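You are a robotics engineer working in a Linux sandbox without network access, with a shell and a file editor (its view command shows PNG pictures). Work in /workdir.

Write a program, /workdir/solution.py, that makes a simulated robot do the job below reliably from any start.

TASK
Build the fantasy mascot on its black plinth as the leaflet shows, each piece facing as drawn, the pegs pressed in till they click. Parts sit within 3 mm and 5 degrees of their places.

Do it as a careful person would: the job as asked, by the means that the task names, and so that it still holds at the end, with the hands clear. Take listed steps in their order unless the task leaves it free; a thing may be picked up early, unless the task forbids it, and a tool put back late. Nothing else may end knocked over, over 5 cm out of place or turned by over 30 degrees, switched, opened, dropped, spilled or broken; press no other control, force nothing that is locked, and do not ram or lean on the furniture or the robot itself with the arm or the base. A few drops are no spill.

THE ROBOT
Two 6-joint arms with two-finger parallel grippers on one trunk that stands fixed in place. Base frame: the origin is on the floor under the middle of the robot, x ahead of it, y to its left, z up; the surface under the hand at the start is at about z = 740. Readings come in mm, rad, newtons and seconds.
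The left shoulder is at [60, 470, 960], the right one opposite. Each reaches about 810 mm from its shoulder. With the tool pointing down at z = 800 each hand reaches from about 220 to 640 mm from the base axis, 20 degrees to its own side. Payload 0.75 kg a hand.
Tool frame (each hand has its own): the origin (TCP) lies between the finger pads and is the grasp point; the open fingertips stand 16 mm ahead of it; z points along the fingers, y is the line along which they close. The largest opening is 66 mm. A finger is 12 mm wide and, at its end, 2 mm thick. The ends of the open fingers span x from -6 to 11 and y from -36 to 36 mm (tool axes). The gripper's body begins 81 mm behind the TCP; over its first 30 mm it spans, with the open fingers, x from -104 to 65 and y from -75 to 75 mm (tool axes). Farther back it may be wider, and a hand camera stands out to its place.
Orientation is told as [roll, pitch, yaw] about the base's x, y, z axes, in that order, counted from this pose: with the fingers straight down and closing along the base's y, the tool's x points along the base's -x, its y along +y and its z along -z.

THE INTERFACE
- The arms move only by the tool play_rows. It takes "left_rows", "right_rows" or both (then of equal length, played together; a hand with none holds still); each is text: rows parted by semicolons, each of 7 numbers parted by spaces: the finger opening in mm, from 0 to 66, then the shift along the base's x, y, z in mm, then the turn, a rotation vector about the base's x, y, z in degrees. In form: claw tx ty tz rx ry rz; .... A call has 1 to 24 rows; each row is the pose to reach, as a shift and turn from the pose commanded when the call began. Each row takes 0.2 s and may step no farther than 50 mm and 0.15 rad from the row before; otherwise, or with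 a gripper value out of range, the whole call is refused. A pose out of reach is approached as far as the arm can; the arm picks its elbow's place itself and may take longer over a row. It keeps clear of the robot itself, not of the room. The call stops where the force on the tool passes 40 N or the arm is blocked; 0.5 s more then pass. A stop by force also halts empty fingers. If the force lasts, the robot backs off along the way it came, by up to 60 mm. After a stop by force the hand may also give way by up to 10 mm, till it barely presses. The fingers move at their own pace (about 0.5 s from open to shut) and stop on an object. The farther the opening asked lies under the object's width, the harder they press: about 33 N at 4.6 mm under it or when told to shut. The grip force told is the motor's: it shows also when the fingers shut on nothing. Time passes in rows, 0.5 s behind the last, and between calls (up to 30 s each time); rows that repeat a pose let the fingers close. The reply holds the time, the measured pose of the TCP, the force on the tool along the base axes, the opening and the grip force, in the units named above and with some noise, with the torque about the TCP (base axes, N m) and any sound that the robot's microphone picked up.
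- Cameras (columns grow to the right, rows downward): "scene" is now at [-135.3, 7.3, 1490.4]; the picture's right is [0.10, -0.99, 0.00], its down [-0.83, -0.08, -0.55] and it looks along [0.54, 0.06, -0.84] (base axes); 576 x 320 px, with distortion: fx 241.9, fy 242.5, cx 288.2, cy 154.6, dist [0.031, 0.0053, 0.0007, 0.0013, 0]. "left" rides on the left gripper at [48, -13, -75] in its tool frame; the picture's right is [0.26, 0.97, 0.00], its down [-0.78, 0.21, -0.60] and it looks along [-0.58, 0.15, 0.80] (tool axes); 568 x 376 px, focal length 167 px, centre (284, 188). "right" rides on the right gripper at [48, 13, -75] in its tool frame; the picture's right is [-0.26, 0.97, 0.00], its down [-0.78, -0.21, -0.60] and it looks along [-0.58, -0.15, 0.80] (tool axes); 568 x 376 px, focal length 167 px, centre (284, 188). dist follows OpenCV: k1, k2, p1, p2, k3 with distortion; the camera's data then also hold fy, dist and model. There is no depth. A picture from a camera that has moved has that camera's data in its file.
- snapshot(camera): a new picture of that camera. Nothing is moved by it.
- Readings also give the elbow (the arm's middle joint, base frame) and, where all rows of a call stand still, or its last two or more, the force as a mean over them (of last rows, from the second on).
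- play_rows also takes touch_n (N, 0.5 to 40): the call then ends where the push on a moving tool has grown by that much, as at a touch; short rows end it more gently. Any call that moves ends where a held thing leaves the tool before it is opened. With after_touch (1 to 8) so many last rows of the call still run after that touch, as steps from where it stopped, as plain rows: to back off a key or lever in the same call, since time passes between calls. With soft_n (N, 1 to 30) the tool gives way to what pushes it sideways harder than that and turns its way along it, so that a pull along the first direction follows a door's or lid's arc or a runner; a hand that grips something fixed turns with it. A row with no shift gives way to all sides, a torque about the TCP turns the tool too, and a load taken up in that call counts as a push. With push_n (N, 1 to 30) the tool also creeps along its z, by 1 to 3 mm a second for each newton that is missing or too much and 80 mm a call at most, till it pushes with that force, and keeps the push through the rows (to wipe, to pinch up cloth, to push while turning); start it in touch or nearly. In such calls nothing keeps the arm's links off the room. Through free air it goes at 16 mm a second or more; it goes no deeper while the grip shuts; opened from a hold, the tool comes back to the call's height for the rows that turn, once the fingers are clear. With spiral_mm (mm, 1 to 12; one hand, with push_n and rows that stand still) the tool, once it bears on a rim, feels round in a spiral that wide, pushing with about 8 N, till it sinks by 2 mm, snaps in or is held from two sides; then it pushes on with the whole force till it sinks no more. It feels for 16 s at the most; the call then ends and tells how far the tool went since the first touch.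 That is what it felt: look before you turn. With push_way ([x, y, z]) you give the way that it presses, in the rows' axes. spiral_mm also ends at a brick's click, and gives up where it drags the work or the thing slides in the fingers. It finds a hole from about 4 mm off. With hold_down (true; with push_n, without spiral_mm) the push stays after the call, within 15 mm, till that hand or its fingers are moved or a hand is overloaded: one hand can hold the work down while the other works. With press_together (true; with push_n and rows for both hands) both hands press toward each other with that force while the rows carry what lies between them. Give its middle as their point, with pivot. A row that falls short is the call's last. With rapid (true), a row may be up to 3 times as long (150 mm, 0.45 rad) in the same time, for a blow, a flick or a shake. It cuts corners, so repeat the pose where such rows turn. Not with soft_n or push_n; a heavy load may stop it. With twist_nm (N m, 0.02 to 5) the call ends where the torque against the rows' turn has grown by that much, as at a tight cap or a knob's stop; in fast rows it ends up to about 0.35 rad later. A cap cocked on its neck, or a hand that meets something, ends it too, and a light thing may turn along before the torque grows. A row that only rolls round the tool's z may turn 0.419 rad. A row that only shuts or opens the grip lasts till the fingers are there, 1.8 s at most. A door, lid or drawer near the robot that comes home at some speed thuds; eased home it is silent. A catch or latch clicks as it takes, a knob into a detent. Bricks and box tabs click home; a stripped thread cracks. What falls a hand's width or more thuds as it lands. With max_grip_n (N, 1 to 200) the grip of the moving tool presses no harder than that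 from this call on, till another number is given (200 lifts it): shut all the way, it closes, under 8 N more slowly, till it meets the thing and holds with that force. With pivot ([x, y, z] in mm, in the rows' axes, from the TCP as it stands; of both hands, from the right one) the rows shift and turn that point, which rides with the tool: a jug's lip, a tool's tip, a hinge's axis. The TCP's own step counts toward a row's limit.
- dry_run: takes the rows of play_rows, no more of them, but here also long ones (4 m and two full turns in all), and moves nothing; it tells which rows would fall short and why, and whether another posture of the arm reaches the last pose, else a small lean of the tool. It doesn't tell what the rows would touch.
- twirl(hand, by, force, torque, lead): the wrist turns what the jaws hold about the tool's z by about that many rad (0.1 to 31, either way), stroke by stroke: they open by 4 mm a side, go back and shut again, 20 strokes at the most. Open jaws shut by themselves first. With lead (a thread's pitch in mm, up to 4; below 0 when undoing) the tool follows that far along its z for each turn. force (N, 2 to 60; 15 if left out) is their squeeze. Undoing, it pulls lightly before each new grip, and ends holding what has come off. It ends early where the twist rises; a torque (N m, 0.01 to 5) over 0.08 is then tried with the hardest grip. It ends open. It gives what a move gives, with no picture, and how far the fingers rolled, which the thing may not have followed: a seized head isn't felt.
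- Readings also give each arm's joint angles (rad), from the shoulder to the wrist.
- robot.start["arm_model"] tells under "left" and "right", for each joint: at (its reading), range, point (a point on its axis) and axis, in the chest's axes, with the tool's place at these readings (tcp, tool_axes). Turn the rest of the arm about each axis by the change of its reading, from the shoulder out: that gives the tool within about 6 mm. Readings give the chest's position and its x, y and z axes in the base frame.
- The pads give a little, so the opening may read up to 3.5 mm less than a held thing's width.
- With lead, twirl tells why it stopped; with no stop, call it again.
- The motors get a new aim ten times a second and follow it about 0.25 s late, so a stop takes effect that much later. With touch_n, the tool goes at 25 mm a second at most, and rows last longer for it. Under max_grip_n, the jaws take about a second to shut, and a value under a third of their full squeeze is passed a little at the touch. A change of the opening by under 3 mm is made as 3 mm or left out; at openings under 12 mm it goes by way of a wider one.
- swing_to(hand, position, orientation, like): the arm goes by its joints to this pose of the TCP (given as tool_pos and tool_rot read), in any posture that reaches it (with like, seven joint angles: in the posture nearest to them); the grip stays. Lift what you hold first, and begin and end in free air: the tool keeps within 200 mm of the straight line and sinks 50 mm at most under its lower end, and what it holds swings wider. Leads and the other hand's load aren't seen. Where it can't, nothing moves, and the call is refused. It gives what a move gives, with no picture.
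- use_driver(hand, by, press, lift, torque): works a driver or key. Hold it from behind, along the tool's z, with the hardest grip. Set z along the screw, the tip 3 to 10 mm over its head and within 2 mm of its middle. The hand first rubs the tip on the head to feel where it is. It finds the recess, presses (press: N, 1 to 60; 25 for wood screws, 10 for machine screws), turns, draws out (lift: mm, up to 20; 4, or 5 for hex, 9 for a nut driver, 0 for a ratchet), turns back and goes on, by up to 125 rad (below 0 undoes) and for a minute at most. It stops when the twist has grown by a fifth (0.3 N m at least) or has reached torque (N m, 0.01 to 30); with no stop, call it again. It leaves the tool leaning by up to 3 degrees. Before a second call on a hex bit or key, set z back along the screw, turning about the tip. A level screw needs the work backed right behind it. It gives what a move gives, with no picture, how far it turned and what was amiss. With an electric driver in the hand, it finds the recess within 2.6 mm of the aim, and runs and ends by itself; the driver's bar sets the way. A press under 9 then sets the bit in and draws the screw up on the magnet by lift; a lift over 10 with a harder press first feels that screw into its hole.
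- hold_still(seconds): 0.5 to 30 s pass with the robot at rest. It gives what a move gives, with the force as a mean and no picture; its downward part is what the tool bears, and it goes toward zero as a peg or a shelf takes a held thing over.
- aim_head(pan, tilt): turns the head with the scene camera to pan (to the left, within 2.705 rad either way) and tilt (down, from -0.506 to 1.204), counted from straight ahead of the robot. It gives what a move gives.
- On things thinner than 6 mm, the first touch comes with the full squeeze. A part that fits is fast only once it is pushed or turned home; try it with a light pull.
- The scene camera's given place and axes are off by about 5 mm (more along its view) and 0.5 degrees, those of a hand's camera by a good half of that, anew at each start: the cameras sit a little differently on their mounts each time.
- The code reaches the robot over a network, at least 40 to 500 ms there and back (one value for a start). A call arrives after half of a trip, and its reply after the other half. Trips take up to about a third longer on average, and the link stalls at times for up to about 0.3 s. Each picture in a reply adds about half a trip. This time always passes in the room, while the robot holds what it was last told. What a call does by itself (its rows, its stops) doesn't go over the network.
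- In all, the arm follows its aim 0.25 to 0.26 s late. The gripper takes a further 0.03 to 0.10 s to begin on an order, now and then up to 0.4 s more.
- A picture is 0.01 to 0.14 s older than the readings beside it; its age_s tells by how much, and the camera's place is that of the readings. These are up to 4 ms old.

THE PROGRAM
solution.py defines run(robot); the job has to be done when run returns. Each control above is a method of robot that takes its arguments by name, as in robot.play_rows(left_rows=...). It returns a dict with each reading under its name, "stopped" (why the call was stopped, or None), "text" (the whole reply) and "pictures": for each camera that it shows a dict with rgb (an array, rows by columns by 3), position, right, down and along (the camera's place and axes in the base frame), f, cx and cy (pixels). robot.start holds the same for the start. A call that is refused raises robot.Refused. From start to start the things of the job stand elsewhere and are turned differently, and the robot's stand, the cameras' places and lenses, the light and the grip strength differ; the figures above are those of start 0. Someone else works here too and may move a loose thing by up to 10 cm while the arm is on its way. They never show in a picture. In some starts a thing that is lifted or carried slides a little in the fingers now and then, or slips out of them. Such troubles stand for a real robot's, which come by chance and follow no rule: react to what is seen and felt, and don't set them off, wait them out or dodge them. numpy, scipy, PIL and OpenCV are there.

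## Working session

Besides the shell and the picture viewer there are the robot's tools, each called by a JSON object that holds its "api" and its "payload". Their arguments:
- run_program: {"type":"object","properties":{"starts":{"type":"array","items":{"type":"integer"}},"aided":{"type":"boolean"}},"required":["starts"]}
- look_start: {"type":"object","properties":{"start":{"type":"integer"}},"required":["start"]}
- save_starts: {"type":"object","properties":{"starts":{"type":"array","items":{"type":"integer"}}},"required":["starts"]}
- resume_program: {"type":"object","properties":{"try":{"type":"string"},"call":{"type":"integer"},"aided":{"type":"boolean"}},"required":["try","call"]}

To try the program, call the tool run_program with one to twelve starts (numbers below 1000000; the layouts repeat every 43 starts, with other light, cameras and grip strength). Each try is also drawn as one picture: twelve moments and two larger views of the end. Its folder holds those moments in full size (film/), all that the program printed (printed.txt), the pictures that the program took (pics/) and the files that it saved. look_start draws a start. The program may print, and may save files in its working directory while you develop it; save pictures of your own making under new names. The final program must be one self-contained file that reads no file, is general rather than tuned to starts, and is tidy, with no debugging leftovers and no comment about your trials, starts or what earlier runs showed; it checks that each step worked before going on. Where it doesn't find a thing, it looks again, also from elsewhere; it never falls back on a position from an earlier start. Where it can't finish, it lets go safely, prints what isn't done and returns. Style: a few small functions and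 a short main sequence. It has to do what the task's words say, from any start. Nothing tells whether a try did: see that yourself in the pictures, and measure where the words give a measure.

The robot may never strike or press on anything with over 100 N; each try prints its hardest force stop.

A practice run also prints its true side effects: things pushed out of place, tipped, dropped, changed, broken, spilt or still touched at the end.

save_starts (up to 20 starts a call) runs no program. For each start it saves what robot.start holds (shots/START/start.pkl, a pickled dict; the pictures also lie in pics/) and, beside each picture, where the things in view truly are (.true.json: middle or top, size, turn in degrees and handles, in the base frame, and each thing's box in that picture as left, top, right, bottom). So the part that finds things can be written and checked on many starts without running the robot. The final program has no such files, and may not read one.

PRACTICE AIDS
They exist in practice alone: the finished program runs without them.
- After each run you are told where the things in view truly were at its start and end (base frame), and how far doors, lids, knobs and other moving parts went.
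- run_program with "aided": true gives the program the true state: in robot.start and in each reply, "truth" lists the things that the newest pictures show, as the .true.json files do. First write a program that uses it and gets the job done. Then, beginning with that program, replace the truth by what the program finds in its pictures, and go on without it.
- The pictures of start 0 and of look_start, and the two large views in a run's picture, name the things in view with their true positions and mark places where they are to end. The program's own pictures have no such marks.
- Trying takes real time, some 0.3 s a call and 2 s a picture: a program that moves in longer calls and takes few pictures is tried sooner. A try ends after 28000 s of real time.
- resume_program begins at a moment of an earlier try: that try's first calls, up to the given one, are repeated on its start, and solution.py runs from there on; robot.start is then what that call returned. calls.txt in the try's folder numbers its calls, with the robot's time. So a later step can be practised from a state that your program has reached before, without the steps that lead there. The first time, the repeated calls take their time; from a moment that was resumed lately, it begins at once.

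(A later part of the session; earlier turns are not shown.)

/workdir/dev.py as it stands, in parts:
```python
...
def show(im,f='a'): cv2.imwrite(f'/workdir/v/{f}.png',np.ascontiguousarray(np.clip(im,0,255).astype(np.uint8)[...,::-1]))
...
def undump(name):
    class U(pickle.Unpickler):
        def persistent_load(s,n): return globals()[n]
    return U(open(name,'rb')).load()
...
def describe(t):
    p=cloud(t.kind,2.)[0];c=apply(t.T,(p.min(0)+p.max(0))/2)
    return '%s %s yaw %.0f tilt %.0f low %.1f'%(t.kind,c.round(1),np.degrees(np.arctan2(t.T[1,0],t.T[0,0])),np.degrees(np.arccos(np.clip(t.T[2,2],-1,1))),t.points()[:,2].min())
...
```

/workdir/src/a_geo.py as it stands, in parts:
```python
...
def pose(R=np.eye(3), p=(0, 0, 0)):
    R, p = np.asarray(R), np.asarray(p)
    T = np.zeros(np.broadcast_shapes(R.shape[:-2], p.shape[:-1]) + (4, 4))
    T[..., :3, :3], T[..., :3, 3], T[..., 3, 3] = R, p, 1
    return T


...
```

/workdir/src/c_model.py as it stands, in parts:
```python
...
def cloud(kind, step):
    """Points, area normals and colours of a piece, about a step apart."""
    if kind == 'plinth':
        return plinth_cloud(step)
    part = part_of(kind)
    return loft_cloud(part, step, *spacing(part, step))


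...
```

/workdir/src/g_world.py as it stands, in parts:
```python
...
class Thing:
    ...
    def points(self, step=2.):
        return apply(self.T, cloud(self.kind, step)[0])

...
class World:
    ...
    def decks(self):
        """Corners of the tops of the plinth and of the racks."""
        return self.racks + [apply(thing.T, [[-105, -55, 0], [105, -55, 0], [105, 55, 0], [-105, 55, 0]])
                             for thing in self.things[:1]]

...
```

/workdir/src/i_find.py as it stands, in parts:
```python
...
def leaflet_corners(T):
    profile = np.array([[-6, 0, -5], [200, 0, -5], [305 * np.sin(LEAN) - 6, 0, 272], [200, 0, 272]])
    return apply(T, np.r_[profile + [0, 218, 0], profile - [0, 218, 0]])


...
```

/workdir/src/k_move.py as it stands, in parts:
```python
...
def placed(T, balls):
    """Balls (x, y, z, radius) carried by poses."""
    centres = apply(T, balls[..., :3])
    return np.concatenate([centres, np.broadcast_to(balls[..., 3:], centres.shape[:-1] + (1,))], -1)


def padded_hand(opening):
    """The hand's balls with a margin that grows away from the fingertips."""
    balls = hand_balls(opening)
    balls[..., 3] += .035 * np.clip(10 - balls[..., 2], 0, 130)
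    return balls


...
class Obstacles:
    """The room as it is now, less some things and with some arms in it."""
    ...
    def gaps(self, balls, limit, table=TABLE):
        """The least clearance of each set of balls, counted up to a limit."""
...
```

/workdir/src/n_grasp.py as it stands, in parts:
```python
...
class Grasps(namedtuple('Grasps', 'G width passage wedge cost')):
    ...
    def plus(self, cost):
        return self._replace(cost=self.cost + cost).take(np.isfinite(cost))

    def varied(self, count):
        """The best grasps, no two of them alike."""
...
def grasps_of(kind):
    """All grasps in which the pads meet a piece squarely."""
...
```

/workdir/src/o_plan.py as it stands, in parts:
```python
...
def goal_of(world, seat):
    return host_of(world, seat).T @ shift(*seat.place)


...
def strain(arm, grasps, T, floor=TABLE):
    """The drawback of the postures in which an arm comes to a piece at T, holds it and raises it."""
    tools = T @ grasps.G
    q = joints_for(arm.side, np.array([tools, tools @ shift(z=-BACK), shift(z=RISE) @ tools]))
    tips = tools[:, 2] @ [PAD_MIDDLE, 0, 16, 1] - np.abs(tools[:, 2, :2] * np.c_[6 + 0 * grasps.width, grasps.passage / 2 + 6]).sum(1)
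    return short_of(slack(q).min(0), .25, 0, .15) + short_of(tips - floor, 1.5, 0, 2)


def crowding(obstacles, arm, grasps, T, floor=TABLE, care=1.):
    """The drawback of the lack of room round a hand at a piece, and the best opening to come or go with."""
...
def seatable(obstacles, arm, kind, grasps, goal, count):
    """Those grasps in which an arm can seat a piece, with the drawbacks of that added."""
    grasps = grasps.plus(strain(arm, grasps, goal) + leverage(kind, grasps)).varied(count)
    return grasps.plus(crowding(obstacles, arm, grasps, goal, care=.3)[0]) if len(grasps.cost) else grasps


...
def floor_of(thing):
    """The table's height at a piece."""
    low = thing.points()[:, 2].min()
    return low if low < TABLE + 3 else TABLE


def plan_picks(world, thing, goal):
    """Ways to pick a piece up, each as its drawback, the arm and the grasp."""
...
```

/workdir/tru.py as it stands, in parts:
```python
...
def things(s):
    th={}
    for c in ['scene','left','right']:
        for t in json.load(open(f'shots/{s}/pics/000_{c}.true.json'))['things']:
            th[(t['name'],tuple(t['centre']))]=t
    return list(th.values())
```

```bash
cd /workdir && cat src/o_plan.py src/p_hands.py src/q_seat.py dev.py solution.py
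```

```text
# ---------------------------------------------------------------- planning the way of a piece

BACK, RISE, HAND_OVER = 42., 30., 2.5
PLAYS = np.array([8., 5.5, 3.])
Seat = namedtuple('Seat', 'kind host place')
# The leaflet's steps: each piece with the one that it sits on, and its place on that.
SEATS = [Seat(*row) for row in (
    *[(kind, 'plinth', (x, y, 0)) for kind, x in (('front leg', -44), ('hind leg', 42)) for y in (-17, 17)],
    ('body', 'plinth', (0, 0, 87.1)),
    *[('spine', 'body', (-30.5 + 19 * k, 0, z)) for k, z in enumerate((31.7, 34.6, 36.9, 37, 33.4))],
    ('tail', 'body', (66, 0, 27.2)), ('flame', 'tail', (23.9, 0, 64.7)),
    ('neck', 'body', (-58, 0, 28.2)), ('head', 'neck', (-26, 0, 58.6)),
    ('left horn', 'head', (5.5, -10, 21)), ('right horn', 'head', (5.5, 10, 21)),
    ('left ear', 'head', (29.3, -12, 21.7)), ('right ear', 'head', (29.3, 12, 21.7)),
    ('left wing', 'body', (-20.4, -17, 29.9)), ('right wing', 'body', (-20.4, 17, 29.9)))]
# Where a piece's joint lies in its own frame, if not at the origin.
JOINTS = {'body': (0, 0, -28.6), 'head': (14.3, 0, -18.8)}


def host_of(world, seat):
    return next(thing for thing in world.things if thing.kind == seat.host)


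def goal_of(world, seat):
    return host_of(world, seat).T @ shift(*seat.place)


def short_of(value, plenty, least, scale):
    """The drawback of a value that is less than plenty; infinite under the least."""
    return np.where(value >= least, (np.maximum(plenty - value, 0) / scale) ** 2, np.inf)


def strain(arm, grasps, T, floor=TABLE):
    """The drawback of the postures in which an arm comes to a piece at T, holds it and raises it."""
    tools = T @ grasps.G
    q = joints_for(arm.side, np.array([tools, tools @ shift(z=-BACK), shift(z=RISE) @ tools]))
    tips = tools[:, 2] @ [PAD_MIDDLE, 0, 16, 1] - np.abs(tools[:, 2, :2] * np.c_[6 + 0 * grasps.width, grasps.passage / 2 + 6]).sum(1)
    return short_of(slack(q).min(0), .25, 0, .15) + short_of(tips - floor, 1.5, 0, 2)


def crowding(obstacles, arm, grasps, T, floor=TABLE, care=1.):
    """The drawback of the lack of room round a hand at a piece, and the best opening to come or go with."""
    tools = T @ grasps.G
    lane = tools @ pose(p=np.outer([0, -12, -BACK], UP))[:, None]
    openings = np.clip(grasps.passage + 2 * PLAYS[:, None], 12, 66)
    shut = obstacles.gaps(placed(pose(p=np.outer([0, RISE / 2], UP))[:, None] @ tools, padded_hand(grasps.width)), 5, floor - 4)
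    gaps = np.array([obstacles.gaps(placed(lane, padded_hand(opening)), 5, floor - 4).min(0) for opening in openings])
    costs = short_of(np.minimum(gaps, shut.min(0)), 5, 0, 2.8) + care * short_of(openings - grasps.passage, 16, 0, 9)
    rest = np.minimum(obstacles.gaps(forearm_balls(arm.side, joints_for(arm.side, tools)), 25), 4 * trunk_gap(tools))
    return costs.min(0) + short_of(rest, 25, 5, 20), openings[costs.argmin(0), np.arange(len(tools))]


def leverage(kind, grasps):
    """The drawback of pressing a piece in from beside its joint, from far above it, or where the fingers slide."""
    lever = apply(grasps.G, np.array([PAD_MIDDLE, 0, 8])) - JOINTS.get(kind, 0)
    return (norm(lever[:, :2]) / (35 if kind == 'body' else 12)) ** 2 + (lever[:, 2] / 70) ** 2 + (
        np.clip(.1 - grasps.wedge, 0, .4) / .25) ** 2


def seatable(obstacles, arm, kind, grasps, goal, count):
    """Those grasps in which an arm can seat a piece, with the drawbacks of that added."""
    grasps = grasps.plus(strain(arm, grasps, goal) + leverage(kind, grasps)).varied(count)
    return grasps.plus(crowding(obstacles, arm, grasps, goal, care=.3)[0]) if len(grasps.cost) else grasps


def clash(givers, takers):
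    """For each pair of grasps, the drawback of both hands holding the piece at once."""
    def fingers(grasps):
        spans = [placed(grasps.G, hand_balls(opening)) for opening in (grasps.width, grasps.passage + 10)]
        return np.concatenate([spans[0], spans[1][:, :-len(PALM)]], 1).astype(np.float32)
    facing = givers.G[:, :3, 2] @ takers.G[:, :3, 2].T
    gaps, others = np.full(facing.shape, -1.), fingers(takers)
    for i, balls in enumerate(fingers(givers)):
        chosen = others[facing[i] < .5]
        between = cdist(chosen.reshape(-1, 4)[:, :3], balls[:, :3]) - balls[:, 3]
        gaps[i, facing[i] < .5] = (between.min(1).reshape(chosen.shape[:2]) - chosen[..., 3]).min(1)
    return short_of(gaps, 6, 1, 3.5) + short_of(-facing, 0, -.5, .5)


def takers(obstacles, arm, kind, goal, hand_overs):
    """The grasps with which an arm may take over a piece, with the drawbacks of all that follows."""
    grasps = grasps_of(kind)
    found = seatable(obstacles, arm, kind, grasps, goal, 250).varied(40)
    if hand_overs > 1:
        found = join(found, passed_on(grasps.varied(150), takers(obstacles, arm.other, kind, goal, 1)).varied(40))
    return found.plus(np.full(len(found.cost), HAND_OVER))


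def passed_on(grasps, following):
    return grasps.plus((clash(grasps, following) + following.cost).min(1, initial=np.inf))


def join(*lists):
    return Grasps(*(np.concatenate(fields) for fields in zip(*lists)))


def floor_of(thing):
    """The table's height at a piece."""
    low = thing.points()[:, 2].min()
    return low if low < TABLE + 3 else TABLE


def plan_picks(world, thing, goal):
    """Ways to pick a piece up, each as its drawback, the arm and the grasp."""
    obstacles, floor, plans = Obstacles(world, [thing]), floor_of(thing), []
    for hand_overs, arm in product((0, 1, 2), world.arms):
        if min([plan[0] for plan in plans], default=np.inf) < hand_overs * HAND_OVER + 1.5:
            break
        grasps = grasps_of(thing.kind)
        grasps = grasps.plus(strain(arm, grasps, thing.T, floor))
        if hand_overs == 0:
            grasps = seatable(obstacles, arm, thing.kind, grasps, goal, 200)
        grasps = grasps.varied(200)
        if len(grasps.cost):
            grasps = grasps.plus(crowding(obstacles, arm, grasps, thing.T, floor)[0]).varied(30)
        if hand_overs and len(grasps.cost):
            grasps = passed_on(grasps, takers(obstacles, arm.other, thing.kind, goal, hand_overs))
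        plans += [(grasps.cost[i], arm, grasps.take([i]), hand_overs) for i in np.argsort(grasps.cost)[:4]]
    return sorted(plans, key=lambda plan: plan[0])
# ---------------------------------------------------------------- picking up and handing over


def set_claw(arm, opening):
    arm.claw = float(opening)
    play({arm: [arm.aim]})


def steer(arm, T, pace=.3):
    """Moves the tool to a pose, and learns from what is left of the error."""
    glide(arm, T, pace=pace, still=True)
    arm.trim = arm.trim + .35 * np.clip(joints_for(arm.side, T) - arm.q, -.01, .01)


def take_hold(arm, thing, grasp):
    """Goes in from the pose behind a grasp and shuts the fingers on the piece. Tells whether they hold it."""
    for _ in range(3):
        T = thing.T @ grasp.G[0] @ shift(z=-10)
        steer(arm, T, .4)
        if norm(arm.tool[:3, 3] - T[:3, 3]) < 1.2:
            break
    T = thing.T @ grasp.G[0]
    glide(arm, T, pace=.2, still=True)
    say('  at grasp', change(T, arm.tool), arm.force)  # DEV
    if arm.tool[2, 3] > T[2, 3] + 1.5:
        glide(arm, shift(z=arm.tool[2, 3] - T[2, 3]) @ T, still=True)
    opening, grip = arm.claw, inv(arm.tool) @ thing.T
    set_claw(arm, 0)
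    say('  shut', thing.kind, arm.opening, grasp.width)  # DEV
    if not max(grasp.width[0] - 7, 2) < arm.opening < grasp.width[0] + 4:
        set_claw(arm, opening)
        glide(arm, arm.tool @ shift(z=-BACK), pace=.3)
        raise Trouble('the fingers missed the %s' % thing.kind)
    grip[1, 3] += grasp.G[0, :3, 1] @ (inv(grip)[:3, 3] - grasp.G[0, :3, 3])
    arm.load, arm.grip, arm.grasp = thing, grip, grasp


def let_go(arm, opening):
    arm.load = None
    set_claw(arm, opening)
    glide(arm, arm.tool @ shift(z=-12), arm.tool @ shift(z=-BACK), pace=.3)


def held(arm):
    """The grasp that a hand has now."""
    return arm.grasp._replace(G=inv(arm.grip)[None], cost=np.zeros(1))


def fit_load(arm, views, spread, sway):
    """Measures how a piece sits in a hand."""
    before = arm.grip  # DEV
    result = fit([[arm.load]], views, [spread], (2, 1.4, 1.4, 1, 1, .7, .7), sway)
    arm.grip = inv(arm.tool) @ arm.load.T
    say('  in hand', result.misfit, result.pixels, change(before, arm.grip))  # DEV
    return result


def pick(world, thing, arm, grasp):
    arm.claw = crowding(Obstacles(world, [thing]), arm, grasp, thing.T, floor_of(thing))[1][0]
    q = joints_for(arm.side, thing.T @ grasp.G[0] @ pose(p=np.outer([-BACK, 0], UP)))
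    make_room(world, arm, *q)
    travel(world, arm, q[0])
    before = thing.T  # DEV
    result = fit([[thing]], [snapshot(world, arm.name)], [(1.5, .03)], (2, 1.4, 1.4, 1, 1), sway=(.3, .001))
    say('  before pick', result.misfit, result.pixels, change(before, thing.T), 'claw', arm.claw)  # DEV
    if result.misfit[0] > .55:
        raise Trouble('the %s is not where it was' % thing.kind)
    take_hold(arm, thing, grasp)
    glide(arm, shift(z=RISE) @ arm.tool, pace=.25)
    fit_load(arm, [snapshot(world, arm.name)], (2, .1), (.5, .003))


def meeting(world, giver, grasp):
    """Joint angles of both arms for a hand-over, the taker's still behind its grasp; None if there are none."""
    taker, count = giver.other, 6000
    tools = pose(Rotation.random(count, RANDOM).as_matrix(), RANDOM.uniform([250, -170, 830], [520, 170, 1050], (count, 3)))
    back = pose(p=np.outer([0, -BACK], UP))[:, None]
    a, b = joints_for(giver.side, tools @ back), joints_for(taker.side, tools @ giver.grip @ grasp.G[0] @ back)
    costs = short_of(np.minimum(slack(a), slack(b)).min(0), .35, .08, .1) + tools[:, 2, 3] / 60 + (
        effort(a[0], giver.q) + effort(b[1], taker.q)) / 12
    obstacles = Obstacles(world, [giver.load])
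    for i in np.argsort(costs)[:min(np.isfinite(costs).sum(), 80)]:
        ours, theirs = arm_balls(giver, a[0, i]), arm_balls(taker, b[0, i])
        if (min(obstacles.room(giver, a[:, i]).min(), obstacles.room(taker, b[:, i]).min()) > 24
                and min(between(ours[-6:], theirs), between(ours, theirs[-6:])) > 30):
            return a[0, i], b[1, i]


def hand_over(world, giver, grasp, postures):
    taker, thing = giver.other, giver.load
    make_room(world, giver, postures[0])
    travel(world, giver, postures[0], still=True)
    taker.claw = min(grasp.passage[0] + 12, 66)
    travel(world, taker, postures[1], still=True)
    fit_load(giver, [snapshot(world, arm.name) for arm in (taker, giver)], (2.5, .08), [(.2, .001), (1.5, .005)])
    take_hold(taker, thing, grasp)
    let_go(giver, np.clip(giver.grasp.passage[0] + 10, 12, 66))
    taker.note_pose(chain(taker.side, taker.reading)[0])
    fit_load(taker, [snapshot(world, arm.name) for arm in (taker, giver)], (2, .1), [(.3, .001), (1.5, .005)])


def bring(world, arm, goal):
    """Hands the held piece over till it is in a grasp that can seat it. Returns the arm that has it then."""
    for hand_overs in (2, 1, 1, 0):
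        obstacles, kind = Obstacles(world, [arm.load]), arm.load.kind
        stay = seatable(obstacles, arm, kind, held(arm), goal, 1).cost.min(initial=np.inf)
        say('  stay', stay)  # DEV
        if stay < HAND_OVER + 1.5 or stay < np.inf and not hand_overs:
            return arm
        options = takers(obstacles, arm.other, kind, goal, hand_overs)
        costs = clash(held(arm), options)[0] + options.cost
        say('  options', np.sort(costs)[:4])  # DEV
        for i in np.argsort(costs)[:min((costs < stay - 1).sum(), 8)]:
            postures = meeting(world, arm, options.take([i]))
            if postures:
                hand_over(world, arm, options.take([i]), postures)
                arm = arm.other
                break
        else:
            if stay < np.inf:
                return arm
    raise Trouble('no grasp can seat the %s' % kind)
# ---------------------------------------------------------------- seating a piece


def depth_of(kind):
    """How deep a piece's joint goes."""
    pegs = part_of(kind).get('pegs')
    return -pegs[0][3] if pegs else 12


def watch(world, arm, holder, targets, distances=(135, 175)):
    """Takes an arm to where its camera has a clear view of points, from another side than the holder's camera."""
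    obstacles = Obstacles(world, [], [holder])
    q, sight = viewpoints(obstacles, arm, targets.mean(0), distances, .2, 4000)
    eyes = (chain(arm.side, q)[0] @ arm.lens)[:, None, None, :3, 3]
    rays = targets[:, None] + unit(eyes - targets[:, None]) * np.arange(10, 110, 4.)[:, None]
    gaps = Obstacles(world, [holder.load], [holder]).gaps(np.concatenate([rays, 0 * rays[..., :1]], -1), 4)
    alike = sight @ unit(targets.mean(0) - (holder.tool @ holder.lens)[:3, 3])
    costs = 8 * (gaps < 2.5).mean(1) + 3 * alike ** 2 + 4 * (sight[:, 2] + .5) ** 2 + .04 * effort(q, arm.q)
    for i in np.argsort(costs)[:6]:
        way = route(obstacles, arm, q[i])
        if way is not None:
            say('  watch', costs[i], gaps[i], sight[i], alike[i])  # DEV
            arm.trim = np.zeros(6)
            follow({arm: way}, still=True)
            return True
    return False


def assembly(world):
    return [world.plinth] + [thing for thing in world.things if thing.seated]


def measure(world, arm, hosts, views, spread, grains=(1.4, 1, 1, .7, .7)):
    """Fits the held piece and what it goes on; the rest of the mascot moves along."""
    before, grip = hosts[0].T, arm.grip
    result = fit([[arm.load], hosts], views, [spread, (2, .01)], grains, sway=(1., .004))
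    for thing in assembly(world):
        if thing not in hosts:
            thing.T = hosts[0].T @ inv(before) @ thing.T
    arm.grip = inv(arm.tool) @ arm.load.T
    say('  measure', result.misfit, result.pixels, 'grip', change(grip, arm.grip), 'host', change(before, hosts[0].T))  # DEV
    return result


def pushing(arm, point, force):
    """By how much the aims must lead the joints for the hand to push at a point with a force."""
    return jacobian(arm.side, arm.q, point)[:3].T @ force / 1000 / STIFFNESS


def offset_of(arm, goal):
    """Where the end of the held piece's joint is in the frame of its seat, and how the piece is turned there."""
    T, kind = inv(goal) @ arm.load.T, arm.load.kind
    tip = JOINTS.get(kind, 0) - depth_of(kind) * UP
    return apply(T, tip) - tip, turn_of(T[:3, :3])


def line_up(arm, goal, height, mm=.6, tries=6):
    """Steers the held piece to a height over its seat. Tells whether it was there already."""
    for count in range(tries):
        off, turned = offset_of(arm, goal)
        say('    off', off.round(2), np.degrees(turned).round(1))  # DEV
        if norm(off[:2]) < mm and abs(off[2] - height) < 1 and norm(turned) < .02:
            break
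        steer(arm, goal @ shift(z=height) @ inv(arm.grip))
    return count == 0


def hosts_of(world, seat):
    """The things to go by in seating a piece."""
    host = host_of(world, seat)
    return [host] + [thing for thing in assembly(world) if seat.kind == 'body' and thing is not host]


def insert(world, arm, seat):
    """Lowers the held piece into its seat, with both cameras on it."""
    def look(spread=(1.2, .03)):
        measure(world, arm, hosts_of(world, seat), [snapshot(world, a.name) for a in (arm, arm.other)], spread)
        return goal_of(world, seat)
    depth, goal = depth_of(seat.kind), goal_of(world, seat)
    q = joints_for(arm.side, goal @ pose(p=np.outer([depth + 12, 0], UP)) @ inv(arm.grip))
    make_room(world, arm, *q)
    travel(world, arm, q[0], still=True)
    watch(world, arm.other, arm, apply(goal, JOINTS.get(seat.kind, 0) + np.outer([3, depth + 4, depth + 20], UP)))
    goal = look((2.5, .08))
    for _ in range(6):
        for count in range(4):
            if line_up(arm, goal, depth + 2, .7 + .1 * count) and count:
                break
            goal = look()
        glide(arm, shift(z=depth - 5 - offset_of(arm, goal)[0][2]) @ arm.tool, pace=.1)
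        goal = look()
        say('  in?', *offset_of(arm, goal), arm.force)  # DEV
        if offset_of(arm, goal)[0][2] < depth - 2.2:
            glide(arm, goal @ shift(z=1) @ inv(arm.grip), pace=.15, still=True)
            return look()
    raise Trouble('the %s did not find its hole' % seat.kind)


def resting_aim(arm, q):
    return q - arm.offset + lead(arm.side, q, 0)


def press(arm, T, point):
    """Pushes straight down from the tool's pose T, harder and harder, till a click is heard or the fingers slide."""
    rest, heard = resting_aim(arm, joints_for(arm.side, T)), False
    for force in (8, 12, 16, 19, 22, 25, 28, 31):
        reply = play({arm: np.linspace(arm.aim, rest + pushing(arm, point, -force * UP), 3)[1:]}, rest=0)
        heard, moved = 'snap' in str(reply.get('heard')), apply(arm.tool @ inv(T), point) - point
        say('    press', force, moved.round(1), np.degrees(turn_of(arm.tool[:3, :3] @ T[:3, :3].T)).round(1), arm.force, arm.opening)  # DEV
        if cut_short(reply):
            arm.resync()
        if heard or cut_short(reply) or norm(moved) > 7:
            break
    play({arm: np.linspace(arm.aim, resting_aim(arm, arm.q), 4)[1:]})
    return heard


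def seat_piece(world, arm, seat):
    thing = arm.load
    goal = insert(world, arm, seat)
    say('  down', *offset_of(arm, goal))  # DEV
    heard = press(arm, goal @ shift(z=.5) @ inv(arm.grip), apply(arm.tool, np.array([PAD_MIDDLE, 0, 8])))
    opening = crowding(Obstacles(world, [thing]), arm, held(arm), thing.T, care=.3)[1][0]
    let_go(arm, opening)
    thing.T, hosts = goal, hosts_of(world, seat)
    views = [snapshot(world, a.name) for a in (arm, arm.other)]
    result = fit([[thing], hosts], views, [(2, .05), (2, .01)], (1.4, 1, 1, .7, .7))
    thing.seated = True
    say('SEATED' if heard else 'NO SNAP', seat.kind, result.misfit, change(goal_of(world, seat), thing.T), (inv(hosts[0].T) @ thing.T)[:3, 3])  # DEV
    return heard
import glob,pickle,sys,time,os
for _f in sorted(glob.glob(os.environ.get('SRC','/workdir/src')+'/[a-y]_*.py')): exec(compile(open(_f).read(),_f,'exec'))
def show(im,f='a'): cv2.imwrite(f'/workdir/v/{f}.png',np.ascontiguousarray(np.clip(im,0,255).astype(np.uint8)[...,::-1]))
def sheet(ims,n):
    ims=list(ims); ims+=[ims[0]*0]*(-len(ims)%n); return np.vstack([np.hstack(ims[i:i+n]) for i in range(0,len(ims),n)])
def crop(im,c,r,out):
    s=out/(2*r); M=np.array([[s,0,out/2-s*c[0]],[0,s,out/2-s*c[1]]]); return cv2.warpAffine(im,M,(out,out),flags=cv2.INTER_CUBIC)
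np.set_printoptions(precision=3,suppress=True,linewidth=170)
LOG=[];MOVES=[];VIEWS=[]
def say(*a):
    with open('say.txt','a') as f: print('[%.0f %.0f]'%(CLOCK[0],time.process_time()),*a,file=f)
CLOCK=[0,0]
def note_move(arm,way,still): MOVES.append((arm.name,np.array(way),arm.aim,arm.q,arm.offset,arm.trim,still,arm.load and arm.load.kind,CLOCK[0]))
_snapshot=snapshot
def snapshot(world,name):
    v=_snapshot(world,name);v.index=len(VIEWS);v.call=CLOCK[1];VIEWS.append(v);return v
class Spy:
    def __init__(s,r): s.r=r;s.start=r.start
    def __getattr__(s,n):
        def call(**k):
            o=getattr(s.r,n)(**k);CLOCK[1]+=1
            if 't' in o: CLOCK[0]=o['t']
            odd=[l for l in o.get('text','').split('\n') if l and not l.startswith(('t:','left_','right_','chest','head pan','left joints','right joints'))]
            if odd and n not in('snapshot','dry_run'): say('   TEXT',CLOCK[1],n,odd,[k for k in o if not k.startswith(('left','right','chest','head','t','stopped','pictures'))])
            return o
        return call
def dump(obj,name):
    w=obj[0];r=w.robot;w.robot=None
    for a in w.arms: a.robot=None
    import io
    class P(pickle.Pickler):
        def persistent_id(s,o): return o.__name__ if isinstance(o,type) and globals().get(o.__name__) is o and o.__module__==__name__ else None
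    with open(name,'wb') as f: P(f).dump(obj)
    w.robot=r
    for a in w.arms: a.robot=r
def undump(name):
    class U(pickle.Unpickler):
        def persistent_load(s,n): return globals()[n]
    return U(open(name,'rb')).load()
NAME={'front leg':'front leg','big hind leg':'hind leg','ruffed neck':'neck','curved tail':'tail','tail flame':'flame','back spine':'spine','mascot head':'head','mascot body':'body','mascot plinth':'plinth'}
def describe(t):
    p=cloud(t.kind,2.)[0];c=apply(t.T,(p.min(0)+p.max(0))/2)
    return '%s %s yaw %.0f tilt %.0f low %.1f'%(t.kind,c.round(1),np.degrees(np.arctan2(t.T[1,0],t.T[0,0])),np.degrees(np.arccos(np.clip(t.T[2,2],-1,1))),t.points()[:,2].min())
def overlay(v,t,size=200,pad=1.):
    v.hook=lambda L:(L['image'],L['expected']*(.5+.5*L['free'][...,None]));o=compare(v,v.front([t]),cloud(t.kind,v.step(t,.6)),inv(v.C)@t.T,1,t.kind!='plinth');v.hook=None
    if o is None: return [np.zeros((size,size,3),np.uint8)]*2
    h,w=o[0].shape[:2];return [crop(np.clip(a*1.3,0,255).astype(np.uint8),(w/2,h/2),max(h,w)/2*pad,size) for a in o[:2]]
def change(A,B):
    d=step_of(inv(A)@B);return '%s mm %s deg'%(d[:3].round(1),np.degrees(d[3:]).round(1))
def ncalls(run): return int([l for l in open(f'/workdir/runs/{run}/calls.txt') if l.strip()][-1].split()[0].strip(':.'))
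def revive(path,robot):
    w=undump(path)[0];w.robot=Spy(robot)
    for a in w.arms: a.robot=w.robot;a.note(robot.start)
    return w
def shots(views,things,name,size=260):
    ims=[]
    for v in views:
        ims.append(cv2.resize(v.image,(size*568//376,size)))
        for t in things: ims+=overlay(v,t,size)
    n=len(ims)//len(views);im=np.vstack([np.hstack(ims[i:i+n]) for i in range(0,len(ims),n)]);cv2.imwrite(name+'.png',np.ascontiguousarray(im[...,::-1]))
import sys; sys.path.insert(0,'/workdir')
from dev import *
def run(robot):
    w=revive('/workdir/runs/017_start9/survey.pkl',robot)
    try: work(w)
    finally: dump((w,MOVES,VIEWS),'state.pkl')
def work(w):
  for seat in SEATS[:4]:
    P=sorted([p+(t,) for t in w.things if t.kind==seat.kind and not t.seated for p in plan_picks(w,t,goal_of(w,seat))],key=lambda p:p[0])
    cost,arm,g,n,t=P[0];say('PLAN',seat,cost,arm.name,n,g.G[0,:3,3],g.G[0,:3,2],g.G[0,:3,1],g.wedge,describe(t))
    pick(w,t,arm,g);arm=bring(w,arm,goal_of(w,seat));seat_piece(w,arm,seat)
    dump((w,),'ck%d.pkl'%(180+CLOCK[1]))
```

```bash
cd /workdir && ls v | head -50; ls; ls start0 start0/pics; cat runs/029_start9/say.txt | head -120
```

```text
a.png
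b.png
__pycache__
bak
bot.py
collect.py
conv.py
data.py
dev.py
export.py
fake.py
kfit.py
kin.py
mb.py
mb2.py
models
ov.py
pics
ref1.py
runs
seed.py
sfm.py
sheet.py
shots
solution.py
src
start0
t.py
t1.py
t2.py
t3.py
tg.py
tp.py
tru.py
ts.py
unw.py
up.py
v
start0:
pics

start0/pics:
000_left.json
000_left.png
000_right.json
000_right.png
000_scene.json
000_scene.png
[0 2] PLAN Seat(kind='front leg', host='plinth', place=(-44, -17, 0)) 1.6945874856547378 left 0 [ 0.001  7.093 59.903] [-0.    -0.866 -0.5  ] [ 1. -0. -0.] [-0.067] front leg [254.2 363.4 748. ] yaw 148 tilt 89 low 738.8
[325 2]   before pick [0.161] [2241.] [-0.1 -1.  -0.7] mm [-0.1  0.4 -0.9] deg claw 39.84596252441406
[330 2]   at grasp [ 0.4  0.3 -1.9] mm [ 0.3  0.1 -0.5] deg [-4.6  5.  12.8]
[333 2]   shut front leg 22.0 [22.769]
[335 2]   in hand [0.158] [4059.] [-0.1 -0.5 -0.2] mm [ 0.5  0.1 -0.1] deg
[335 2]   stay 1.1950266615368499
[347 3]   watch 0.8906615524515621 [4. 4. 4.] [ 0.298  0.64  -0.709] -0.08254530399441684
[351 4]   measure [0.172 0.163] [ 7335. 29863.] grip [-0.4  1.1  0.6] mm [-0.6  0.4  0.1] deg host [ 0.  -0.4  0.5] mm [ 0.2 -0.   0.2] deg
[351 4]     off [-3.3   0.76 24.18] [-0.6  0.3  0. ]
[355 4]     off [-0.87  1.99 12.62] [0.3 0.1 0.2]
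[357 4]     off [ 1.24 -2.   16.2 ] [-0.3 -0.3 -0. ]
[359 4]     off [-0.74  0.67 13.86] [0.1 0.2 0.1]
[360 4]     off [ 0.5  -1.06 15.28] [-0.2  0.   0.1]
[362 4]     off [-0.76  0.59 13.76] [ 0.1  0.  -0.1]
[364 4]   measure [0.191 0.174] [ 6758. 33824.] grip [0.2 0.  0. ] mm [-0.  -0.1 -0.5] deg host [ 0.5 -0.1 -0.2] mm [-0.2  0.1 -0.1] deg
[364 4]     off [ 0.16 -0.96 15.29] [ 0.2 -0.2 -0.5]
[368 4]     off [ 0.79 -0.72 15.55] [-0.1 -0.3 -0. ]
[369 4]     off [-0.49  0.03 14.15] [0.1 0.3 0. ]
[369 4]   measure [0.19  0.178] [ 6746. 34311.] grip [ 0.  -0.1 -0. ] mm [-0.   0.1 -0.1] deg host [ 0.1 -0.  -0.1] mm [ 0. -0. -0.] deg
[369 4]     off [ 0.35 -0.78 15.  ] [0.  0.3 0.1]
[373 5]   measure [0.213 0.213] [ 6424. 37964.] grip [-0.3  1.4 -0.1] mm [ 1.7  0.4 -0.1] deg host [-0.1 -0.1 -0.1] mm [ 0.1 -0.1 -0.1] deg
[373 5]   in? [0.259 0.069 7.148] [0.033 0.016 0.001] [-5.3  6.1  4.7]
[377 5]   measure [0.203 0.233] [ 6116. 39051.] grip [-0.3  0.9 -0. ] mm [0.9 0.1 0.2] deg host [-0.   0.1 -0.1] mm [ 0.1 -0.1  0.2] deg
[377 5]   down [0.189 0.181 0.999] [ 0.013  0.006 -0.001]
[380 5]     press 8 [-0.4  0.3  0.1] [0.4 0.  0.2] [ 2.5 -2.   6.3] 22.0
[381 5]     press 12 [-0.6  0.5 -0. ] [ 0.4 -0.   0. ] [-1.5 -0.2  9.9] 22.0
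[383 5]     press 16 [-0.5  0.7 -0.2] [ 0.5 -0.2 -0.1] [ 1.9 -2.4 14.4] 22.0
[384 5]     press 19 [-0.5  0.9 -0.8] [0.5 0.1 0.3] [ 3.  -3.5 16.3] 22.0
[385 5]     press 22 [-1.   2.3 -4.8] [1.1 0.2 0.4] [ 0.6 -3.3 16.4] 21.3
[387 5]     press 25 [-1.2  3.5 -6.4] [1.6 0.1 0.3] [ 1.  -1.6 17.8] 21.3
[392 6] NO SNAP front leg [0.171 0.132] [0.  0.1 0.9] mm [-0.1  0.1 -3.7] deg [-43.995 -16.934   0.944]
```

View /workdir/start0/pics/000_scene.png

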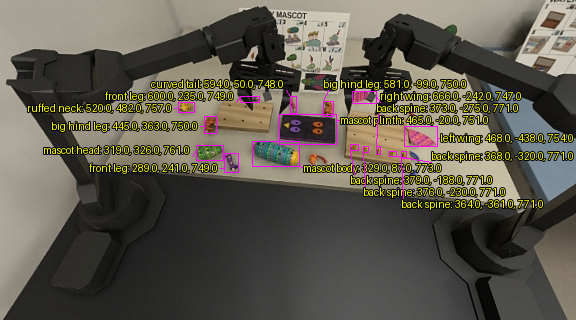

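```bash
cd /workdir && cat tp.py && cat > t.py <<'E'
from dev import *
w,MOVES,VIEWS=undump('runs/029_start9/state.pkl')
for t in w.things: print(describe(t),t.seated)
seat=SEATS[1];goal=goal_of(w,seat)
thing=[t for t in w.things if t.kind==seat.kind and not t.seated][0]
ob=Obstacles(w,[thing]);floor=floor_of(thing)
for arm in w.arms:
    g=grasps_of(thing.kind);print(len(g.cost))
    g=g.plus(strain(arm,g,thing.T,floor));print(arm.name,len(g.cost))
    if len(g.cost):
        c=crowding(ob,arm,g,thing.T,floor)[0];print(np.isfinite(c).sum(),np.sort(c+g.cost)[:5])
        v=g.varied(200);c=crowding(ob,arm,v,thing.T,floor)[0];print(len(v.cost),np.isfinite(c).sum(),np.sort(c+v.cost)[:5])
E
timeout 300 python3 t.py
```

```text
# plan statistics on saved worlds
from dev import *
for run in sys.argv[1:]:
    w=undump(f'runs/{run}/survey.pkl')[0];print(run,len(w.things),describe(w.plinth));t0=time.time();out=[]
    for seat in SEATS:
        c=[t for t in w.things if t.kind==seat.kind and not t.seated]
        if not c: out.append(seat.kind+' MISSING');t=Thing(seat.kind,np.eye(4));w.things.append(t)
        else:
            t=c[0];P=plan_picks(w,t,goal_of(w,seat))
            out.append('%s %s'%(seat.kind,'%s%d %.1f'%(P[0][1].name[0],P[0][3],P[0][0]) if P else 'NONE'))
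        t.T=goal_of(w,seat);t.seated=True
    print('   ',', '.join(out),'%.0f s'%(time.time()-t0))
plinth [367.5 -17.9 760.2] yaw 8 tilt 0 low 760.1 False
body [283.6 199.7 770. ] yaw -83 tilt 0 low 736.2 False
head [397.2 406.6 759.5] yaw 88 tilt 0 low 737.8 False
left wing [ 570.2 -470.3  743.4] yaw -131 tilt 75 low 739.6 False
right wing [ 572.9 -313.8  746.3] yaw 149 tilt 112 low 739.0 False
neck [575.1 232.9 751.8] yaw -172 tilt 59 low 734.9 False
hind leg [469.2 309.8 787. ] yaw -92 tilt 1 low 745.9 False
hind leg [508.4 377.6 746.2] yaw 9 tilt 89 low 736.3 False
tail [541.7 118.5 747.1] yaw -47 tilt 90 low 738.2 False
front leg [335.8 262.4 746.3] yaw -7 tilt 90 low 737.2 False
front leg [340.1 -38.5 790.2] yaw 4 tilt 0 low 749.2 True
flame [540.8  -5.9 744.6] yaw -108 tilt 93 low 737.2 False
spine [ 361.3 -277.1  768. ] yaw 2 tilt 0 low 746.0 False
spine [ 356.4 -189.7  768.5] yaw -87 tilt 1 low 746.5 False
spine [ 360.8 -322.4  768.3] yaw -89 tilt 2 low 746.4 False
spine [ 363.  -363.5  768.8] yaw 91 tilt 1 low 746.9 False
spine [ 357.7 -231.5  768.8] yaw 92 tilt 1 low 746.8 False
left ear [ 313.  -457.2  748. ] yaw -39 tilt 104 low 742.0 False
right ear [530.2 -85.8 744.5] yaw -168 tilt 104 low 738.5 False
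right horn [ 282.2 -151.6  747.7] yaw 13 tilt 79 low 741.7 False
left horn [ 258.8 -302.9  747.5] yaw -23 tilt 105 low 742.6 False
16056
left 409
0 [inf inf inf inf inf]
96 0 [inf inf inf inf inf]
16056
right 0
```

```bash
cd /workdir && cat > t.py <<'E'
from dev import *
w,MOVES,VIEWS=undump('runs/029_start9/state.pkl')
def topmap(w,s=1.3):
    im=np.full((int(560*s),int(1300*s),3),200,np.uint8)
    P=lambda p:np.stack([(650-p[...,1])*s,(720-p[...,0])*s],-1).astype(np.int32)
    for d in w.decks(): cv2.fillConvexPoly(im,P(d),(150,130,100))
    pts=np.vstack([t.points(1.) for t in w.things]);col=np.vstack([cloud(t.kind,1.)[2] for t in w.things]);o=np.argsort(pts[:,2])
    u=P(pts[o]);ok=(u>=0).all(1)&(u<im.shape[1::-1]).all(1);im[u[ok,1],u[ok,0]]=col[o][ok]
    u=P(w.clutter);ok=(u>=0).all(1)&(u<im.shape[1::-1]).all(1);im[u[ok,1],u[ok,0]]=(255,0,0)
    return im
show(topmap(w));print(len(w.clutter))
E
timeout 300 python3 t.py
```

```text
4
```

View /workdir/v/a.png

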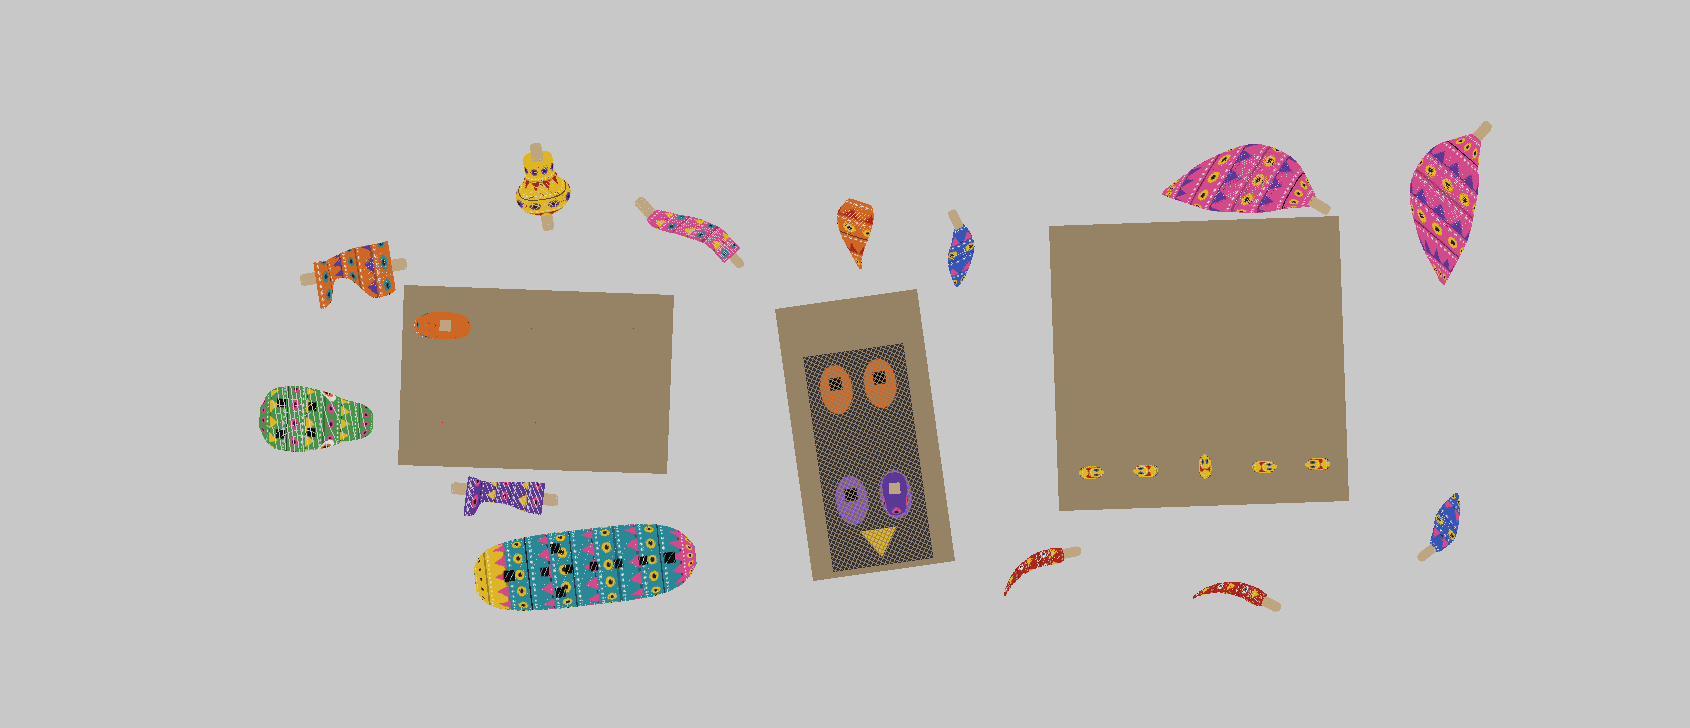

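```bash
cd /workdir && cat >> dev.py <<'E'
def topmap(w,s=1.):
    im=np.full((int(560*s),int(1300*s),3),200,np.uint8)
    P=lambda p:np.stack([(650-p[...,1])*s,(720-p[...,0])*s],-1).astype(np.int32)
    for d in w.decks(): cv2.fillConvexPoly(im,P(d),(150,130,100))
    cv2.polylines(im,[P(leaflet_corners(w.leaflet)[[0,1,5,4]])],True,(0,0,0))
    pts=np.vstack([t.points(1.) for t in w.things]);col=np.vstack([cloud(t.kind,1.)[2] for t in w.things]);o=np.argsort(pts[:,2])
    u=P(pts[o]);ok=(u>=0).all(1)&(u<im.shape[1::-1]).all(1);im[u[ok,1],u[ok,0]]=col[o][ok]
    u=P(w.clutter);ok=(u>=0).all(1)&(u<im.shape[1::-1]).all(1);im[u[ok,1],u[ok,0]]=(255,0,0)
    return im
E
cat > t.py <<'E'
from dev import *
def clearance(ob,arm,g,T,floor):
    tools=T@g.G;lane=tools@pose(p=np.outer([0,-12,-BACK],UP))[:,None]
    o=np.clip(g.passage+6,12,66)
    return ob.gaps(placed(lane,padded_hand(o)),5,floor-4).min(0)
for run in sys.argv[1:]:
    w=undump(f'runs/{run}/survey.pkl')[0];print(run,len(w.things),describe(w.plinth))
    for seat in SEATS:
        c=[t for t in w.things if t.kind==seat.kind and not t.seated]
        if not c: t=Thing(seat.kind,np.eye(4));w.things.append(t)
        else:
            t=c[0];goal=goal_of(w,seat);P=plan_picks(w,t,goal)
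            if not P or P[0][0]>12:
                ob=Obstacles(w,[t]);floor=floor_of(t);out=[]
                for arm in w.arms:
                    g=grasps_of(t.kind);g=g.plus(strain(arm,g,t.T,floor))
                    a='%s pick %d'%(arm.name[0],len(g.cost))
                    if len(g.cost): g=g.varied(400);a+=' gap %.1f c %.1f'%(clearance(ob,arm,g,t.T,floor).max(),(g.cost+crowding(ob,arm,g,t.T,floor)[0]).min())
                    s=seatable(ob,arm,t.kind,grasps_of(t.kind),goal,250);a+=' seat %d %.1f'%(len(s.cost),s.cost.min(initial=99));out.append(a)
                print('   ',describe(t),'%.1f h%d'%(P[0][0],P[0][3]) if P else 'NONE',out)
        t.T=goal_of(w,seat);t.seated=True
E
(timeout 550 python3 t.py 016_start8 016_start39 017_start5 017_start9 > /tmp/a.txt &  timeout 550 python3 t.py 017_start17 017_start19 017_start29 017_start32 > /tmp/b.txt; wait); cat /tmp/a.txt /tmp/b.txt
```

```text
016_start8 21 plinth [368.8 -64.2 762. ] yaw -91 tilt 0 low 761.8
    right wing [ 531.2 -221.2  747.3] yaw 131 tilt 112 low 740.0 15.1 h2 ['l pick 0 seat 0 99.0', 'r pick 80 gap 1.9 c 5.8 seat 16 3.8']
016_start39 19 plinth [360.9  -5.6 762.1] yaw -91 tilt 0 low 762.1
017_start5 20 plinth [478.9 -17.  761.4] yaw 45 tilt 0 low 761.2
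    left horn [ 409.1 -222.4  742.1] yaw 163 tilt 99 low 737.1 NONE ['l pick 0 seat 129 0.3', 'r pick 114 gap -9.1 c inf seat 132 0.1']
    right horn [ 651.2 -238.3  745.4] yaw -28 tilt 84 low 738.5 NONE ['l pick 0 seat 153 0.2', 'r pick 1 gap -24.7 c inf seat 98 0.2']
    left wing [ 607.7 -469.1  742.8] yaw -126 tilt 75 low 739.0 22.7 h2 ['l pick 0 seat 20 6.6', 'r pick 8 gap 4.8 c 2.6 seat 11 14.6']
017_start9 21 plinth [367.3 -17.5 760.4] yaw 8 tilt 0 low 760.1
    front leg [335.8 262.4 746.3] yaw -7 tilt 90 low 737.2 NONE ['l pick 409 gap -2.5 c inf seat 152 0.7', 'r pick 0 seat 130 0.3']
    flame [540.8  -5.9 744.6] yaw -108 tilt 93 low 737.2 NONE ['l pick 0 seat 212 0.2', 'r pick 0 seat 192 0.3']
    right wing [ 572.9 -313.8  746.3] yaw 149 tilt 112 low 739.0 NONE ['l pick 0 seat 86 3.1', 'r pick 118 gap -5.8 c inf seat 0 99.0']
017_start17 17 plinth [455.   78.8 763.6] yaw -86 tilt 0 low 763.3
    tail [589.6 333.1 750.2] yaw -19 tilt 95 low 741.1 NONE ['l pick 257 gap -3.1 c inf seat 64 1.1', 'r pick 0 seat 184 0.4']
    flame [618.1  78.1 749.5] yaw -175 tilt 94 low 742.1 NONE ['l pick 0 seat 187 0.3', 'r pick 0 seat 235 0.2']
    left wing [623.1 -75.8 745.8] yaw -31 tilt 75 low 741.9 NONE ['l pick 0 seat 84 3.3', 'r pick 0 seat 141 3.8']
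    right wing [ 325.  -243.   749.3] yaw 152 tilt 112 low 742.0 15.2 h2 ['l pick 0 seat 0 99.0', 'r pick 124 gap 5.0 c 0.5 seat 13 9.4']
017_start19 21 plinth [442.7  19.4 760.6] yaw -3 tilt 0 low 760.5
    tail [535.9 319.  745.3] yaw -3 tilt 94 low 736.5 NONE ['l pick 315 gap -2.1 c inf seat 55 1.8', 'r pick 0 seat 72 2.2']
017_start29 20 plinth [464.  -57.5 762.5] yaw -90 tilt 0 low 762.4
    hind leg [611.9 154.7 750.1] yaw 129 tilt 88 low 740.0 NONE ['l pick 0 seat 24 3.2', 'r pick 0 seat 163 0.2']
    right ear [ 598.  -230.3  744.5] yaw 85 tilt 103 low 738.4 NONE ['l pick 0 seat 30 2.1', 'r pick 11 gap -6.1 c inf seat 52 1.4']
017_start32 20 plinth [520.3  44.  760.2] yaw -106 tilt 0 low 760.1
    right wing [ 510.2 -375.5  753.4] yaw 95 tilt 106 low 734.2 13.4 h2 ['l pick 0 seat 1 20.9', 'r pick 631 gap 5.0 c 0.7 seat 20 7.4']
```

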